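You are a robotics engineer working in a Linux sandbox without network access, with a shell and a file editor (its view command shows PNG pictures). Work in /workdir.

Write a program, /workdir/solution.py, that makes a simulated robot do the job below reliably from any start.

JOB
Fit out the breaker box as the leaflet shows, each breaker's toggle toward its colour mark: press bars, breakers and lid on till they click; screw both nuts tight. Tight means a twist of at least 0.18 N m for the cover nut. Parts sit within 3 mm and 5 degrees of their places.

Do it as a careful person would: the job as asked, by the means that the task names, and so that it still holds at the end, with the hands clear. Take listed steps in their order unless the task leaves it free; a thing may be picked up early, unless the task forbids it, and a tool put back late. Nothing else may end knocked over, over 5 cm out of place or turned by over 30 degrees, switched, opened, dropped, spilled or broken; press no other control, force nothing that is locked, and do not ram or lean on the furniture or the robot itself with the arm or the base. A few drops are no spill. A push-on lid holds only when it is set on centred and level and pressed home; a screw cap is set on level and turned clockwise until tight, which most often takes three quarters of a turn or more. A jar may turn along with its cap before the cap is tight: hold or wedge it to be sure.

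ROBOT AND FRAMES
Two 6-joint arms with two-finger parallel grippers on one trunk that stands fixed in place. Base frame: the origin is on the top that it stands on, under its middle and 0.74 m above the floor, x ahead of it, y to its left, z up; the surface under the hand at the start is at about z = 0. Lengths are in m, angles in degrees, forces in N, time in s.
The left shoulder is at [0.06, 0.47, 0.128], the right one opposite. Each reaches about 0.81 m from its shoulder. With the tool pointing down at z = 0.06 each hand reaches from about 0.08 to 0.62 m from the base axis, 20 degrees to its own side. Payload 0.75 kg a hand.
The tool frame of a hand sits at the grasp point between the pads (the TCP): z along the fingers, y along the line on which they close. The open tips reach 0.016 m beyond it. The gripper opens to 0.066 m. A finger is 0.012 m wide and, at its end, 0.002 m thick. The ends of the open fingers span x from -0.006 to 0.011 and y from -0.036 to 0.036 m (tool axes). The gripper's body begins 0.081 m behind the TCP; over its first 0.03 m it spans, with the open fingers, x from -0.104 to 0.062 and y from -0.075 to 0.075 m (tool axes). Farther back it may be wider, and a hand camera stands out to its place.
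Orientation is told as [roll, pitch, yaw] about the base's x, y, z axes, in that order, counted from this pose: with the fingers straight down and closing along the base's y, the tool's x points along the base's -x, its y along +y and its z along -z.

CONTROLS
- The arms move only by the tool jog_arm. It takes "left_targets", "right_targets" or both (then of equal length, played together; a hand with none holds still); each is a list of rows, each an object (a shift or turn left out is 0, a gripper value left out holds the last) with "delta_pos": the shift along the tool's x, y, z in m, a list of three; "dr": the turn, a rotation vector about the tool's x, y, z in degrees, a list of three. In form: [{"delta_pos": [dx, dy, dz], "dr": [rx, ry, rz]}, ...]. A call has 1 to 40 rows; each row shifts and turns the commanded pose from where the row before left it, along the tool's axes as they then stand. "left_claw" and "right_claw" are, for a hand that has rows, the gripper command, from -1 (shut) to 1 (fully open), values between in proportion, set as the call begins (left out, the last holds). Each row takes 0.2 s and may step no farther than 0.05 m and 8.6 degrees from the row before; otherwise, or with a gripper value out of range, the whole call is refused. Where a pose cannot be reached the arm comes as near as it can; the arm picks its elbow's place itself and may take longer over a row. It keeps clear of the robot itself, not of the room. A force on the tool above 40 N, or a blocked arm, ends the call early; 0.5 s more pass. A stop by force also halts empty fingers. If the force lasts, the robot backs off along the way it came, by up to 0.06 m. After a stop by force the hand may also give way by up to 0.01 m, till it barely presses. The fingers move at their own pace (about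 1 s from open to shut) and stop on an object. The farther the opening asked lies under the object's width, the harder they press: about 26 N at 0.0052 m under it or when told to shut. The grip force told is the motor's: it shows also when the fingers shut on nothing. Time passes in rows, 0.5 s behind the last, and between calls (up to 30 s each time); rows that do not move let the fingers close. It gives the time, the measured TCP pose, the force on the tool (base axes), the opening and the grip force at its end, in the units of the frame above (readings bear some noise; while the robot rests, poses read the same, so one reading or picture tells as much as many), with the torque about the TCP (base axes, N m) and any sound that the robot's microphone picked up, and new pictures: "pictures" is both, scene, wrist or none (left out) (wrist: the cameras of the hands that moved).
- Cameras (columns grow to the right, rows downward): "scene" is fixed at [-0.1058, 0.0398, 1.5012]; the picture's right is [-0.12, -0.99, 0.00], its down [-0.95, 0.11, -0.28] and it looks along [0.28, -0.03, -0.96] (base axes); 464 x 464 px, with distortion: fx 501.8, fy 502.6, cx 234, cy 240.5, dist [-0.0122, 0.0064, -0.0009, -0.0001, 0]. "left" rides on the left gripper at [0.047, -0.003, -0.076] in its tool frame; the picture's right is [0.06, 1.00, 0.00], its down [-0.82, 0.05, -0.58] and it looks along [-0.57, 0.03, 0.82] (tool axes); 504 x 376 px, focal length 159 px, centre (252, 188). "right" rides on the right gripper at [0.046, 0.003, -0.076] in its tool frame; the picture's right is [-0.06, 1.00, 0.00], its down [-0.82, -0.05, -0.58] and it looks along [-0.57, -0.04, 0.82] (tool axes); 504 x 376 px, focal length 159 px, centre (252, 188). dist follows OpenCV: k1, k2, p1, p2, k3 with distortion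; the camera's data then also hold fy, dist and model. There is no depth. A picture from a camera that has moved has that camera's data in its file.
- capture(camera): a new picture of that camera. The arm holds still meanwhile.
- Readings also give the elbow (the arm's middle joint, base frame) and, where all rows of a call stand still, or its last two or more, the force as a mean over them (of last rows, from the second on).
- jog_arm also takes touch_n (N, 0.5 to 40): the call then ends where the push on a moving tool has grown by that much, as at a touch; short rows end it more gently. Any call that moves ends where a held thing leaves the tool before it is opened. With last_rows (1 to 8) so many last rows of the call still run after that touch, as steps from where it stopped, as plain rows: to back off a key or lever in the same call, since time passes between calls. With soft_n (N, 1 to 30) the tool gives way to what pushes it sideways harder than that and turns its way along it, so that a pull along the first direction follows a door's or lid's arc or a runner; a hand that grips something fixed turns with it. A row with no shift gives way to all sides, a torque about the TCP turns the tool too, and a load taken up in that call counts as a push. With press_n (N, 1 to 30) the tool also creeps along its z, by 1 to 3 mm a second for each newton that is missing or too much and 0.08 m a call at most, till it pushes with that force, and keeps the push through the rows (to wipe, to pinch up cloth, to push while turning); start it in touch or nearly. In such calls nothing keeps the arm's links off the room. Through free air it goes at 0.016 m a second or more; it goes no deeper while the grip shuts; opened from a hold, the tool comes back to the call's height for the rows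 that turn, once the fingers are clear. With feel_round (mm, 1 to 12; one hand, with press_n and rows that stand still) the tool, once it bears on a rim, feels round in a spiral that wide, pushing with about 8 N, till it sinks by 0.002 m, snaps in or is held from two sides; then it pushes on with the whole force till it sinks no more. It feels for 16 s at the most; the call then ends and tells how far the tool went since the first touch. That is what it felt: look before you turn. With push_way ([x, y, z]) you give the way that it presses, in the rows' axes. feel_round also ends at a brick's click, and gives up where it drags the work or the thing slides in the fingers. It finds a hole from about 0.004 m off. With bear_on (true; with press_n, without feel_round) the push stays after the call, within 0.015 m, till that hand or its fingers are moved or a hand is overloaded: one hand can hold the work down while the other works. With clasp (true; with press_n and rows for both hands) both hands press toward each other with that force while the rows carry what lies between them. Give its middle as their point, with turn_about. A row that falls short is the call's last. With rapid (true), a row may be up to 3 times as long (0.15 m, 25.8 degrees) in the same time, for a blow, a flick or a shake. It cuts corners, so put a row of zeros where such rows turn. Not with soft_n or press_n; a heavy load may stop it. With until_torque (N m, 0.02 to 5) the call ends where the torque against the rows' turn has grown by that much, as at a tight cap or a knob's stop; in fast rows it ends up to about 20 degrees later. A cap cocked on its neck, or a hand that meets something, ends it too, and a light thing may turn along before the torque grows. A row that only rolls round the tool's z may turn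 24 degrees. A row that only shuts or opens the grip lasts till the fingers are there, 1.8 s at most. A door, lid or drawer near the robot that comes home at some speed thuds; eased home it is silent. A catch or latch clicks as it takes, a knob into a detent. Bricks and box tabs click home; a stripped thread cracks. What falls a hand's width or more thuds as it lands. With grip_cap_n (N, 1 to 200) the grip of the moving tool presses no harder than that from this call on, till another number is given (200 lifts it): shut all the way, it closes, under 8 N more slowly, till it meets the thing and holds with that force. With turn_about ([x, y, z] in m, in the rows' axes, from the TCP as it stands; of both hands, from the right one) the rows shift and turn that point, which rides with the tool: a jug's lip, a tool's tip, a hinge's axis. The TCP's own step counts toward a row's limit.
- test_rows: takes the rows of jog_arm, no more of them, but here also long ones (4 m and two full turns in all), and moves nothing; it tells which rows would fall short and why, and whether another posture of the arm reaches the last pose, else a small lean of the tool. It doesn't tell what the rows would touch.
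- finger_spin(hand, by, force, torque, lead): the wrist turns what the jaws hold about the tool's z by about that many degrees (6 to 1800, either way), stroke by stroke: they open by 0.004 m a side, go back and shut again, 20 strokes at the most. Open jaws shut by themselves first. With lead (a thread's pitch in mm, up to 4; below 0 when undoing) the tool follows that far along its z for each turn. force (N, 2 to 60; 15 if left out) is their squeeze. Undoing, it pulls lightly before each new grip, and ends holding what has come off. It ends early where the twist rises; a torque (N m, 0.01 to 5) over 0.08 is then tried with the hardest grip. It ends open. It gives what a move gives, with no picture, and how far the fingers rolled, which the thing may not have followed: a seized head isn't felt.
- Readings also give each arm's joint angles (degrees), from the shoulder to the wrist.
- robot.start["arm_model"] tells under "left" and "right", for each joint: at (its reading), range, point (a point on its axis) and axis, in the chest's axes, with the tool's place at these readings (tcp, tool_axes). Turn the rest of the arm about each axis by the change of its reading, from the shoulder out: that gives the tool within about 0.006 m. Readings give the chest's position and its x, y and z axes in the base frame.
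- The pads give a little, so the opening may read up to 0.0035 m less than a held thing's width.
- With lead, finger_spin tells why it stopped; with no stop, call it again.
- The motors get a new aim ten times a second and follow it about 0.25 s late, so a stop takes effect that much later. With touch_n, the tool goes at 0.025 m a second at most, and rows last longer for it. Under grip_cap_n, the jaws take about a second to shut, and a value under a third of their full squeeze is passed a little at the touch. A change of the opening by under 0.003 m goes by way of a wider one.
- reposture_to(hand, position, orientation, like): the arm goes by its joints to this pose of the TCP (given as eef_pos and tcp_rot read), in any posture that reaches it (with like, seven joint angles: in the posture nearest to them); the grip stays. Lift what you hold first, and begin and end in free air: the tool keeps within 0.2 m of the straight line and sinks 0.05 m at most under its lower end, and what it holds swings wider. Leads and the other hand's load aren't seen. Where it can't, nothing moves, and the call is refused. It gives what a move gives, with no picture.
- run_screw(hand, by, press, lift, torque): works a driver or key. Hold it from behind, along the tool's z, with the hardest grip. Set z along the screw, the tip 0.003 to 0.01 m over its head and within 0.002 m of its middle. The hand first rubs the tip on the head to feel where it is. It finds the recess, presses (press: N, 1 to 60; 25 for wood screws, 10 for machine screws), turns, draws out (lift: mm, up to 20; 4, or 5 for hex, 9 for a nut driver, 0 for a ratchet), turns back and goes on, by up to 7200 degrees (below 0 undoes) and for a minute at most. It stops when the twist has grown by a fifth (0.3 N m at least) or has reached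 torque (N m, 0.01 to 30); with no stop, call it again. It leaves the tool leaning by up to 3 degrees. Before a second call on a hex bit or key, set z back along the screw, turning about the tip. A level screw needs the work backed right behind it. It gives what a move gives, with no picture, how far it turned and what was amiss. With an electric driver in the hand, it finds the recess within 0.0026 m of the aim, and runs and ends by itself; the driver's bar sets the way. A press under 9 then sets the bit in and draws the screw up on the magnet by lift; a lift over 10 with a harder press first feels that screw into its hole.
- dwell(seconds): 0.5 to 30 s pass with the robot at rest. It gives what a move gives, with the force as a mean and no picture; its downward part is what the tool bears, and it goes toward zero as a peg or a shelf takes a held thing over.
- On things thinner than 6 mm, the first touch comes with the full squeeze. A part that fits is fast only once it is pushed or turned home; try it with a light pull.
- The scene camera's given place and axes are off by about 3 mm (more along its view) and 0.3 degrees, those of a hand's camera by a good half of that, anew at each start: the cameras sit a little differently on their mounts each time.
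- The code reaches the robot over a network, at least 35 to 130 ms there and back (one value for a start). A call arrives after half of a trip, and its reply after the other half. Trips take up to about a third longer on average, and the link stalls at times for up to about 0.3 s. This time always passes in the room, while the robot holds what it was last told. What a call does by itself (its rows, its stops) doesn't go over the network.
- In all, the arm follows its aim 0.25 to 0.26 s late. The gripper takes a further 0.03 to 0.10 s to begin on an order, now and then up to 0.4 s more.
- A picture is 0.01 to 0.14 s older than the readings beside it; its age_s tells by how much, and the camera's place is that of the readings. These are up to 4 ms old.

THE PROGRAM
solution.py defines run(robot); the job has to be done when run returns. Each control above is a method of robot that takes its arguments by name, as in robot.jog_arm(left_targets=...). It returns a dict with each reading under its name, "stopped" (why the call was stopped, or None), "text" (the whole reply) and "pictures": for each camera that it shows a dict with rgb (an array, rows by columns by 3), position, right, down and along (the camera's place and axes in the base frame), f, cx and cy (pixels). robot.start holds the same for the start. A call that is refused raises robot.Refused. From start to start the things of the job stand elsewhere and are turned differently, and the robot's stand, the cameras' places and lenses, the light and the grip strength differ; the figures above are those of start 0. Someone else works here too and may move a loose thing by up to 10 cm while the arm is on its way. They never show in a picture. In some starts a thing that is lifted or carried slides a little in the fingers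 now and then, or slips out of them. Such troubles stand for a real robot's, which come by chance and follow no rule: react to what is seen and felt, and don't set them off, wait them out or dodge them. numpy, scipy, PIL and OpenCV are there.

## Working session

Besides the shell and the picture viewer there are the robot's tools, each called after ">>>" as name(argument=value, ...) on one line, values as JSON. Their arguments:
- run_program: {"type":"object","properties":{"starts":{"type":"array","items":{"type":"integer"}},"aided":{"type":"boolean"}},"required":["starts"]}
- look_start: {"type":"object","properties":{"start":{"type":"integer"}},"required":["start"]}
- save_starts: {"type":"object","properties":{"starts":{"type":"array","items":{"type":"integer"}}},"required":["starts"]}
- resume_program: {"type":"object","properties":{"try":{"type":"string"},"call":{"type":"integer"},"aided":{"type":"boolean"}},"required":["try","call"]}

Start 0 reads:
clock: 0.0
left_eef_pos: [0.3965, 0.4694, 0.2431]
left_tcp_rot: [0.1, 0.7, 0.0]
left_ft_force: [0.0, 0.2, -0.4]
left_torque: [0.04, 0.02, -0.03]
left_finger_gap: 0.0659
left_gripper_force: 0.2
left_joint angles: [0.1, -3.9, 0.0, 91.8, -0.1, 92.9, 0.0]
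left_elbow: [0.099, 0.47, 0.4309]
right_eef_pos: [0.2984, -0.3581, 0.2482]
right_tcp_rot: [-0.3, 0.3, 0.1]
right_ft_force: [0.1, 0.2, -0.1]
right_torque: [0.03, -0.01, 0.05]
right_finger_gap: 0.0659
right_gripper_force: 0.1
right_joint angles: [25.3, -17.7, 0.0, 104.7, -0.2, 93.5, 25.2]
right_elbow: [0.0291, -0.4851, 0.432]
chest position: [-0.0, -0.0002, 0.1279]
chest axes: [[1.0, 0.0, 0.0], [0.0, 1.0, 0.0], [0.0, 0.0, 1.0]]
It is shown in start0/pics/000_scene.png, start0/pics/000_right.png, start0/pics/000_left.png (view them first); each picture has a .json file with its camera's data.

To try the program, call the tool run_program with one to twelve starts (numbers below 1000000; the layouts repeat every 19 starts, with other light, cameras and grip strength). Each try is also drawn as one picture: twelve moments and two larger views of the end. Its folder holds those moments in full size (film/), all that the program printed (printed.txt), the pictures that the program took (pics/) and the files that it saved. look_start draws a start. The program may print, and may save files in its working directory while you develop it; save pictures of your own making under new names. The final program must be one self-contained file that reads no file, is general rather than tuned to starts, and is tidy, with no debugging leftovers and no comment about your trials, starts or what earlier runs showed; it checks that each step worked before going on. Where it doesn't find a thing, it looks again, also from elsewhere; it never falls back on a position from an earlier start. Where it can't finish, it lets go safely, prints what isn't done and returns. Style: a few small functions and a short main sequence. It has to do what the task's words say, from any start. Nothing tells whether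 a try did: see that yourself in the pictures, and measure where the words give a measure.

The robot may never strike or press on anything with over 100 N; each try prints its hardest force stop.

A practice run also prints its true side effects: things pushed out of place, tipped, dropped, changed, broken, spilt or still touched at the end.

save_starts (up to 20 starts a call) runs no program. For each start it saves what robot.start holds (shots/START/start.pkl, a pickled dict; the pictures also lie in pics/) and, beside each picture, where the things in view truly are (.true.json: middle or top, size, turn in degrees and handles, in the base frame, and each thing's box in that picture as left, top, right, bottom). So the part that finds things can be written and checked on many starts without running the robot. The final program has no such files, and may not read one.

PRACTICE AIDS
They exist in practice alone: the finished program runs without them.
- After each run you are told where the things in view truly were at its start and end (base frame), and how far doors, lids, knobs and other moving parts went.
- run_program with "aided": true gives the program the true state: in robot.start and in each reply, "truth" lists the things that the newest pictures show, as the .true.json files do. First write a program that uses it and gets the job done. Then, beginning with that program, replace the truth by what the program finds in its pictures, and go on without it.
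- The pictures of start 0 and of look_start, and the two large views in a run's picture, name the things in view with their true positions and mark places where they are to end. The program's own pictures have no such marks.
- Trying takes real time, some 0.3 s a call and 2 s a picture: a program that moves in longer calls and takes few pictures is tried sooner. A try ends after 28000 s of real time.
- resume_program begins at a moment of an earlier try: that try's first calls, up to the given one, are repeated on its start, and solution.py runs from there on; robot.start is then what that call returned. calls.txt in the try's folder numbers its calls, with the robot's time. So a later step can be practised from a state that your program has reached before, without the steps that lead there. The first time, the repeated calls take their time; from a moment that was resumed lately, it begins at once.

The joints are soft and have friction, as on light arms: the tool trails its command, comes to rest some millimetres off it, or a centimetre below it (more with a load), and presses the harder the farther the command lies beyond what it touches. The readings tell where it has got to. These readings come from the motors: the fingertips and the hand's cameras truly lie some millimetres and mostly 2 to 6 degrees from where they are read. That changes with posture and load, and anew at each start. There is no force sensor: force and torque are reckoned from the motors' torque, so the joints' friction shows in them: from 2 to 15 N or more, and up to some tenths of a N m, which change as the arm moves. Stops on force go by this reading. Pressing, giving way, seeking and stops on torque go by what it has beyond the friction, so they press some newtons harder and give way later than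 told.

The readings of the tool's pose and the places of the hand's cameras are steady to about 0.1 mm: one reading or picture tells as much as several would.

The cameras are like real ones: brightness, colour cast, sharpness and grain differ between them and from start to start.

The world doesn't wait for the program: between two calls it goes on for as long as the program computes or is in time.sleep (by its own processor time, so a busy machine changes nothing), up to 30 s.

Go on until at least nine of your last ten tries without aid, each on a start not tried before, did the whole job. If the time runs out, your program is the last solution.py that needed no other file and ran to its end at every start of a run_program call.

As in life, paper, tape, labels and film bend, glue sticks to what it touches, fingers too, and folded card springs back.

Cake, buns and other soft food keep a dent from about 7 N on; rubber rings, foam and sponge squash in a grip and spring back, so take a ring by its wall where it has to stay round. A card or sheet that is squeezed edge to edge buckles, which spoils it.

```bash
cd /workdir; ls -laR . | head -50; cat start0/pics/*.json; nproc; python3 -c "import numpy, scipy, cv2, PIL, sys; print(sys.version, numpy.__version__, scipy.__version__, cv2.__version__)"
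```

```text
.:
total 16
drwxr-xr-x  4 agent agent 4096 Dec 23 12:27 .
drwxr-xr-x 22 root  root  4096 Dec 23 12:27 ..
drwxr-xr-x  2 agent agent 4096 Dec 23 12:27 pics
drwxr-xr-x  3 agent agent 4096 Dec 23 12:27 start0

./pics:
total 8
drwxr-xr-x 2 agent agent 4096 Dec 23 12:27 .
drwxr-xr-x 4 agent agent 4096 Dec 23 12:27 ..

./start0:
total 12
drwxr-xr-x 3 agent agent 4096 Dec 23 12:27 .
drwxr-xr-x 4 agent agent 4096 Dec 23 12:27 ..
drwxr-xr-x 2 agent agent 4096 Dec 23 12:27 pics

./start0/pics:
total 832
drwxr-xr-x 2 agent agent   4096 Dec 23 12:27 .
drwxr-xr-x 3 agent agent   4096 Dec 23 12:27 ..
-rw-r--r-- 1 agent agent    197 Jan  1  1970 000_left.json
-rw-r--r-- 1 agent agent 212613 Jan  1  1970 000_left.png
-rw-r--r-- 1 agent agent    201 Jan  1  1970 000_right.json
-rw-r--r-- 1 agent agent 275759 Jan  1  1970 000_right.png
-rw-r--r-- 1 agent agent    280 Jan  1  1970 000_scene.json
-rw-r--r-- 1 agent agent 339630 Jan  1  1970 000_scene.png
{"position": [0.3505, 0.4664, 0.3191], "right": [-0.0584, 0.9982, 0.0022], "down": [0.8232, 0.047, 0.5657], "along": [0.5646, 0.0348, -0.8246], "f": 159.0, "cx": 252.0, "cy": 188.0, "age_s": 0.117}{"position": [0.2513, -0.3545, 0.3237], "right": [0.0594, 0.9983, -0.0062], "down": [0.8195, -0.0452, 0.5713], "along": [0.5699, -0.0389, -0.8208], "f": 159.0, "cx": 252.0, "cy": 188.0, "age_s": 0.118}{"position": [-0.1058, 0.0398, 1.5012], "right": [-0.1152, -0.9933, 0.0], "down": [-0.9525, 0.1105, -0.2838], "along": [0.2819, -0.0327, -0.9589], "f": 501.8, "cx": 234.0, "cy": 240.5, "fy": 502.6, "dist": [-0.0122, 0.0064, -0.0009, -0.0001, 0], "model": "radial", "age_s": 0.116}2
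3.13.15 (main, Aug  5 2026, 12:25:43) [GCC 15.3.0] 2.3.5 1.16.1 4.12.0
```

View /workdir/start0/pics/000_scene.png

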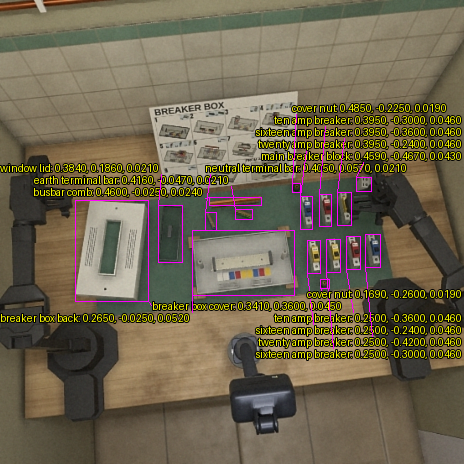

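View /workdir/start0/pics/000_right.png

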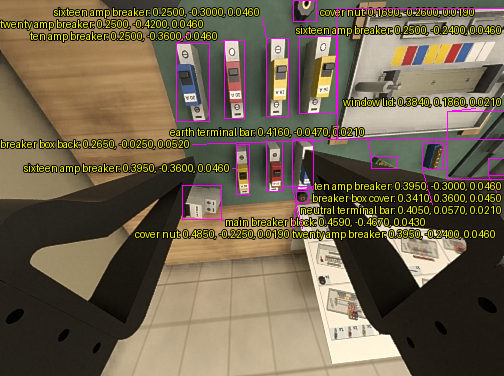

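View /workdir/start0/pics/000_left.png

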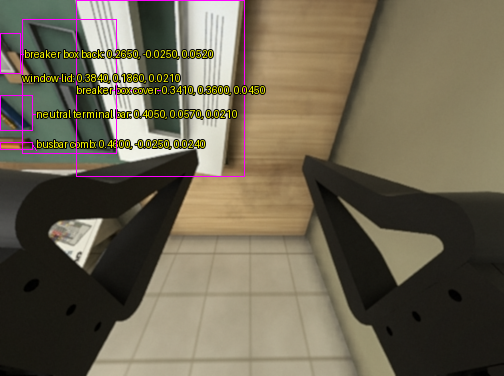

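>>> save_starts(starts=[0,1,2,3,4,5,6,7,8,9,10,11,12,13,14,15,16,17,18])

```text
shots/0: start.pkl, pics/000_scene.true.json, pics/000_right.true.json, pics/000_left.true.json
shots/1: start.pkl, pics/000_scene.true.json, pics/000_right.true.json, pics/000_left.true.json
shots/2: start.pkl, pics/000_scene.true.json, pics/000_right.true.json, pics/000_left.true.json
shots/3: start.pkl, pics/000_scene.true.json, pics/000_right.true.json, pics/000_left.true.json
shots/4: start.pkl, pics/000_scene.true.json, pics/000_right.true.json, pics/000_left.true.json
shots/5: start.pkl, pics/000_scene.true.json, pics/000_right.true.json, pics/000_left.true.json
shots/6: start.pkl, pics/000_scene.true.json, pics/000_right.true.json, pics/000_left.true.json
shots/7: start.pkl, pics/000_scene.true.json, pics/000_right.true.json, pics/000_left.true.json
shots/8: start.pkl, pics/000_scene.true.json, pics/000_right.true.json, pics/000_left.true.json
shots/9: start.pkl, pics/000_scene.true.json, pics/000_right.true.json, pics/000_left.true.json
shots/10: start.pkl, pics/000_scene.true.json, pics/000_right.true.json, pics/000_left.true.json
shots/11: start.pkl, pics/000_scene.true.json, pics/000_right.true.json, pics/000_left.true.json
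shots/12: start.pkl, pics/000_scene.true.json, pics/000_right.true.json, pics/000_left.true.json
shots/13: start.pkl, pics/000_scene.true.json, pics/000_right.true.json, pics/000_left.true.json
shots/14: start.pkl, pics/000_scene.true.json, pics/000_right.true.json, pics/000_left.true.json
shots/15: start.pkl, pics/000_scene.true.json, pics/000_right.true.json, pics/000_left.true.json
shots/16: start.pkl, pics/000_scene.true.json, pics/000_right.true.json, pics/000_left.true.json
shots/17: start.pkl, pics/000_scene.true.json, pics/000_right.true.json, pics/000_left.true.json
shots/18: start.pkl, pics/000_scene.true.json, pics/000_right.true.json, pics/000_left.true.json
```

```bash
cd /workdir; ls shots/0 shots/0/pics; cat shots/0/pics/000_scene.true.json; python3 -c "
import pickle
s=pickle.load(open('shots/0/start.pkl','rb'))
for k,v in s.items():
    if k=='pictures':
        for c,p in v.items(): print(c,{a:(b if a!='rgb' else b.shape) for a,b in p.items()})
    else: print(k,':',v)
"
```

```text
shots/0:
pics
start.pkl

shots/0/pics:
000_left.json
000_left.png
000_left.true.json
000_right.json
000_right.png
000_right.true.json
000_scene.json
000_scene.png
000_scene.true.json
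{"time_s": 0.0, "things": [{"name": "busbar comb", "centre": [0.46, -0.025, 0.024], "size": [0.162, 0.006, 0.025], "yaw": -90.0, "tilt": 0, "foot_top_z": [0.011, 0.036], "box": [209, 197, 261, 205]}, {"name": "breaker box cover", "centre": [0.341, 0.36, 0.045], "size": [0.29, 0.17, 0.072], "yaw": -10.0, "tilt": 0, "foot_top_z": [0.009, 0.082], "box": [75, 200, 148, 301]}, {"name": "earth terminal bar", "centre": [0.416, -0.047, 0.021], "size": [0.056, 0.012, 0.024], "yaw": -117.0, "tilt": 0, "foot_top_z": [0.009, 0.033], "box": [235, 209, 252, 219]}, {"name": "neutral terminal bar", "centre": [0.405, 0.057, 0.021], "size": [0.056, 0.012, 0.024], "yaw": 18.0, "tilt": 0, "foot_top_z": [0.009, 0.033], "box": [205, 212, 216, 230]}, {"name": "main breaker block", "centre": [0.459, -0.467, 0.043], "size": [0.036, 0.09, 0.074], "yaw": -11.0, "tilt": 8, "foot_top_z": [0.0, 0.086], "box": [356, 177, 371, 191]}, {"name": "twenty amp breaker", "centre": [0.395, -0.24, 0.046], "size": [0.018, 0.09, 0.074], "yaw": -90.0, "tilt": 0, "foot_top_z": [0.009, 0.083], "box": [300, 196, 312, 229]}, {"name": "ten amp breaker", "centre": [0.25, -0.36, 0.046], "size": [0.018, 0.09, 0.074], "yaw": -90.0, "tilt": 0, "foot_top_z": [0.009, 0.083], "box": [346, 236, 360, 269]}, {"name": "sixteen amp breaker", "centre": [0.25, -0.24, 0.046], "size": [0.018, 0.09, 0.074], "yaw": -90.0, "tilt": 0, "foot_top_z": [0.009, 0.083], "box": [307, 240, 320, 273]}, {"name": "sixteen amp breaker", "centre": [0.395, -0.36, 0.046], "size": [0.018, 0.09, 0.074], "yaw": -90.0, "tilt": 0, "foot_top_z": [0.009, 0.083], "box": [337, 192, 351, 225]}, {"name": "twenty amp breaker", "centre": [0.25, -0.42, 0.046], "size": [0.018, 0.09, 0.074], "yaw": -90.0, "tilt": 0, "foot_top_z": [0.009, 0.083], "box": [365, 234, 380, 267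]}, {"name": "ten amp breaker", "centre": [0.395, -0.3, 0.046], "size": [0.018, 0.09, 0.074], "yaw": -90.0, "tilt": 0, "foot_top_z": [0.009, 0.083], "box": [319, 194, 331, 226]}, {"name": "sixteen amp breaker", "centre": [0.25, -0.3, 0.046], "size": [0.018, 0.09, 0.074], "yaw": -90.0, "tilt": 0, "foot_top_z": [0.009, 0.083], "box": [326, 239, 340, 272]}, {"name": "cover nut", "centre": [0.485, -0.225, 0.019], "size": [0.026, 0.026, 0.02], "yaw": -66.0, "tilt": 0, "foot_top_z": [0.009, 0.029], "box": [292, 183, 300, 192]}, {"name": "cover nut", "centre": [0.169, -0.26, 0.019], "size": [0.026, 0.026, 0.02], "yaw": 153.0, "tilt": 0, "foot_top_z": [0.009, 0.029], "box": [320, 279, 329, 288]}, {"name": "window lid", "centre": [0.384, 0.186, 0.021], "size": [0.178, 0.059, 0.023], "yaw": -9.0, "tilt": 0, "foot_top_z": [0.009, 0.032], "box": [158, 205, 182, 262]}, {"name": "breaker box back", "centre": [0.265, -0.025, 0.052], "size": [0.29, 0.17, 0.086], "yaw": -90.0, "tilt": 0, "foot_top_z": [0.009, 0.095], "box": [192, 230, 294, 295]}]}stopped : None
text : clock: 0.0
left_eef_pos: [0.3965, 0.4694, 0.2431]
left_tcp_rot: [0.1, 0.7, 0.0]
left_ft_force: [0.0, 0.2, -0.4]
left_torque: [0.04, 0.02, -0.03]
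left_finger_gap: 0.0659
left_gripper_force: 0.2
left_joint angles: [0.1, -3.9, 0.0, 91.8, -0.1, 92.9, 0.0]
left_elbow: [0.099, 0.47, 0.4309]
right_eef_pos: [0.2984, -0.3581, 0.2482]
right_tcp_rot: [-0.3, 0.3, 0.1]
right_ft_force: [0.1, 0.2, -0.1]
right_torque: [0.03, -0.01, 0.05]
right_finger_gap: 0.0659
right_gripper_force: 0.1
right_joint angles: [25.3, -17.7, 0.0, 104.7, -0.2, 93.5, 25.2]
right_elbow: [0.0291, -0.4851, 0.432]
chest position: [-0.0, -0.0002, 0.1279]
chest axes: [[1.0, 0.0, 0.0], [0.0, 1.0, 0.0], [0.0, 0.0, 1.0]]
clock : 0.0
left_eef_pos : [0.3965, 0.4694, 0.2431]
left_tcp_rot : [0.1, 0.7, 0.0]
left_ft_force : [0.0, 0.2, -0.4]
left_torque : [0.04, 0.02, -0.03]
left_finger_gap : 0.0659
left_gripper_force : 0.2
left_joint angles : [0.1, -3.9, 0.0, 91.8, -0.1, 92.9, 0.0]
left_elbow : [0.099, 0.47, 0.4309]
right_eef_pos : [0.2984, -0.3581, 0.2482]
right_tcp_rot : [-0.3, 0.3, 0.1]
right_ft_force : [0.1, 0.2, -0.1]
right_torque : [0.03, -0.01, 0.05]
right_finger_gap : 0.0659
right_gripper_force : 0.1
right_joint angles : [25.3, -17.7, 0.0, 104.7, -0.2, 93.5, 25.2]
right_elbow : [0.0291, -0.4851, 0.432]
chest position : [-0.0, -0.0002, 0.1279]
chest axes : [[1.0, 0.0, 0.0], [0.0, 1.0, 0.0], [0.0, 0.0, 1.0]]
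scene {'position': array([-0.1058,  0.0398,  1.5012]), 'right': array([-0.1152, -0.9933,  0.    ]), 'down': array([-0.9525,  0.1105, -0.2838]), 'along': array([ 0.2819, -0.0327, -0.9589]), 'f': 501.8, 'cx': 234.0, 'cy': 240.5, 'fy': 502.6, 'dist': array([-0.0122,  0.0064, -0.0009, -0.0001,  0.    ]), 'model': 'radial', 'age_s': 0.116, 'rgb': (464, 464, 3)}
right {'position': array([ 0.2513, -0.3545,  0.3237]), 'right': array([ 0.0594,  0.9983, -0.0062]), 'down': array([ 0.8195, -0.0452,  0.5713]), 'along': array([ 0.5699, -0.0389, -0.8208]), 'f': 159.0, 'cx': 252.0, 'cy': 188.0, 'age_s': 0.118, 'rgb': (376, 504, 3)}
left {'position': array([0.3505, 0.4664, 0.3191]), 'right': array([-0.0584,  0.9982,  0.0022]), 'down': array([0.8232, 0.047 , 0.5657]), 'along': array([ 0.5646,  0.0348, -0.8246]), 'f': 159.0, 'cx': 252.0, 'cy': 188.0, 'age_s': 0.117, 'rgb': (376, 504, 3)}
arm_model : {'left': {'at': [0.13, -3.92, 0.0, 91.76, -0.1, 92.87, 0.05], 'range': [[-175.0, 175.0], [-104.0, 70.0], [0.0, 0.0], [2.0, 178.0], [-175.0, 175.0], [-105.0, 126.0], [-175.0, 175.0]], 'point': [[0.06, 0.47, -0.048], [0.06, 0.47, 0.0], [0.06, 0.47, 0.0], [0.0989, 0.4699, 0.3034], [0.2987, 0.4695, 0.3109], [0.3987, 0.4692, 0.3147], [0.3974, 0.4694, 0.21]], 'axis': [[0.0, 0.0, -1.0], [0.0022, 1.0, 0.0], [0.0, 0.0, 0.0], [0.0022, 1.0, 0.0], [-0.9993, 0.0022, -0.0377], [0.0022, 1.0, 0.0018], [0.0124, -0.0018, 0.9999]], 'slides': [False, False, False, False, False, False, False], 'tcp': [0.3963, 0.4696, 0.115], 'tool_axes': [[-0.9999, 0.0005, 0.0116], [0.0006, 1.0, 0.0018], [-0.0116, 0.0018, -0.9999]]}, 'right': {'at': [25.27, -17.73, 0.0, 104.7, -0.17, 93.48, 25.15], 'range': [[-175.0, 175.0], [-104.0, 70.0], [0.0, 0.0], [2.0, 178.0], [-175.0, 175.0], [-105.0, 126.0], [-175.0, 175.0]], 'point': [[0.06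, -0.47, -0.048], [0.06, -0.47, 0.0], [0.06, -0.47, 0.0], [0.0287, -0.4848, 0.3039], [0.2093, -0.3995, 0.3145], [0.2996, -0.3569, 0.3198], [0.299, -0.3575, 0.215]], 'axis': [[0.0, 0.0, 1.0], [-0.4269, 0.9043, 0.0], [0.0, 0.0, 0.0], [-0.4269, 0.9043, 0.0], [0.903, 0.4263, 0.0529], [-0.4267, 0.9044, -0.0029], [-0.0058, -0.006, -1.0]], 'slides': [False, False, False, False, False, False, False], 'tcp': [0.2985, -0.3581, 0.12], 'tool_axes': [[-1.0, -0.0011, 0.005], [-0.0011, 1.0, -0.006], [-0.005, -0.006, -1.0]]}}
```

```bash
cd /workdir; mkdir -p v; python3 -c "
from PIL import Image
im=Image.open('shots/0/pics/000_scene.png'); 
im.crop((60,80,400,320)).resize((1360,960),Image.LANCZOS).save('v/a.png')
ims=[Image.open(f'shots/{i}/pics/000_scene.png') for i in range(1,13)]
W=Image.new('RGB',(464*4,464*3))
for i,m in enumerate(ims): W.paste(m,((i%4)*464,(i//4)*464))
W.save('v/b.png')
"
```

```text
(no output)
```

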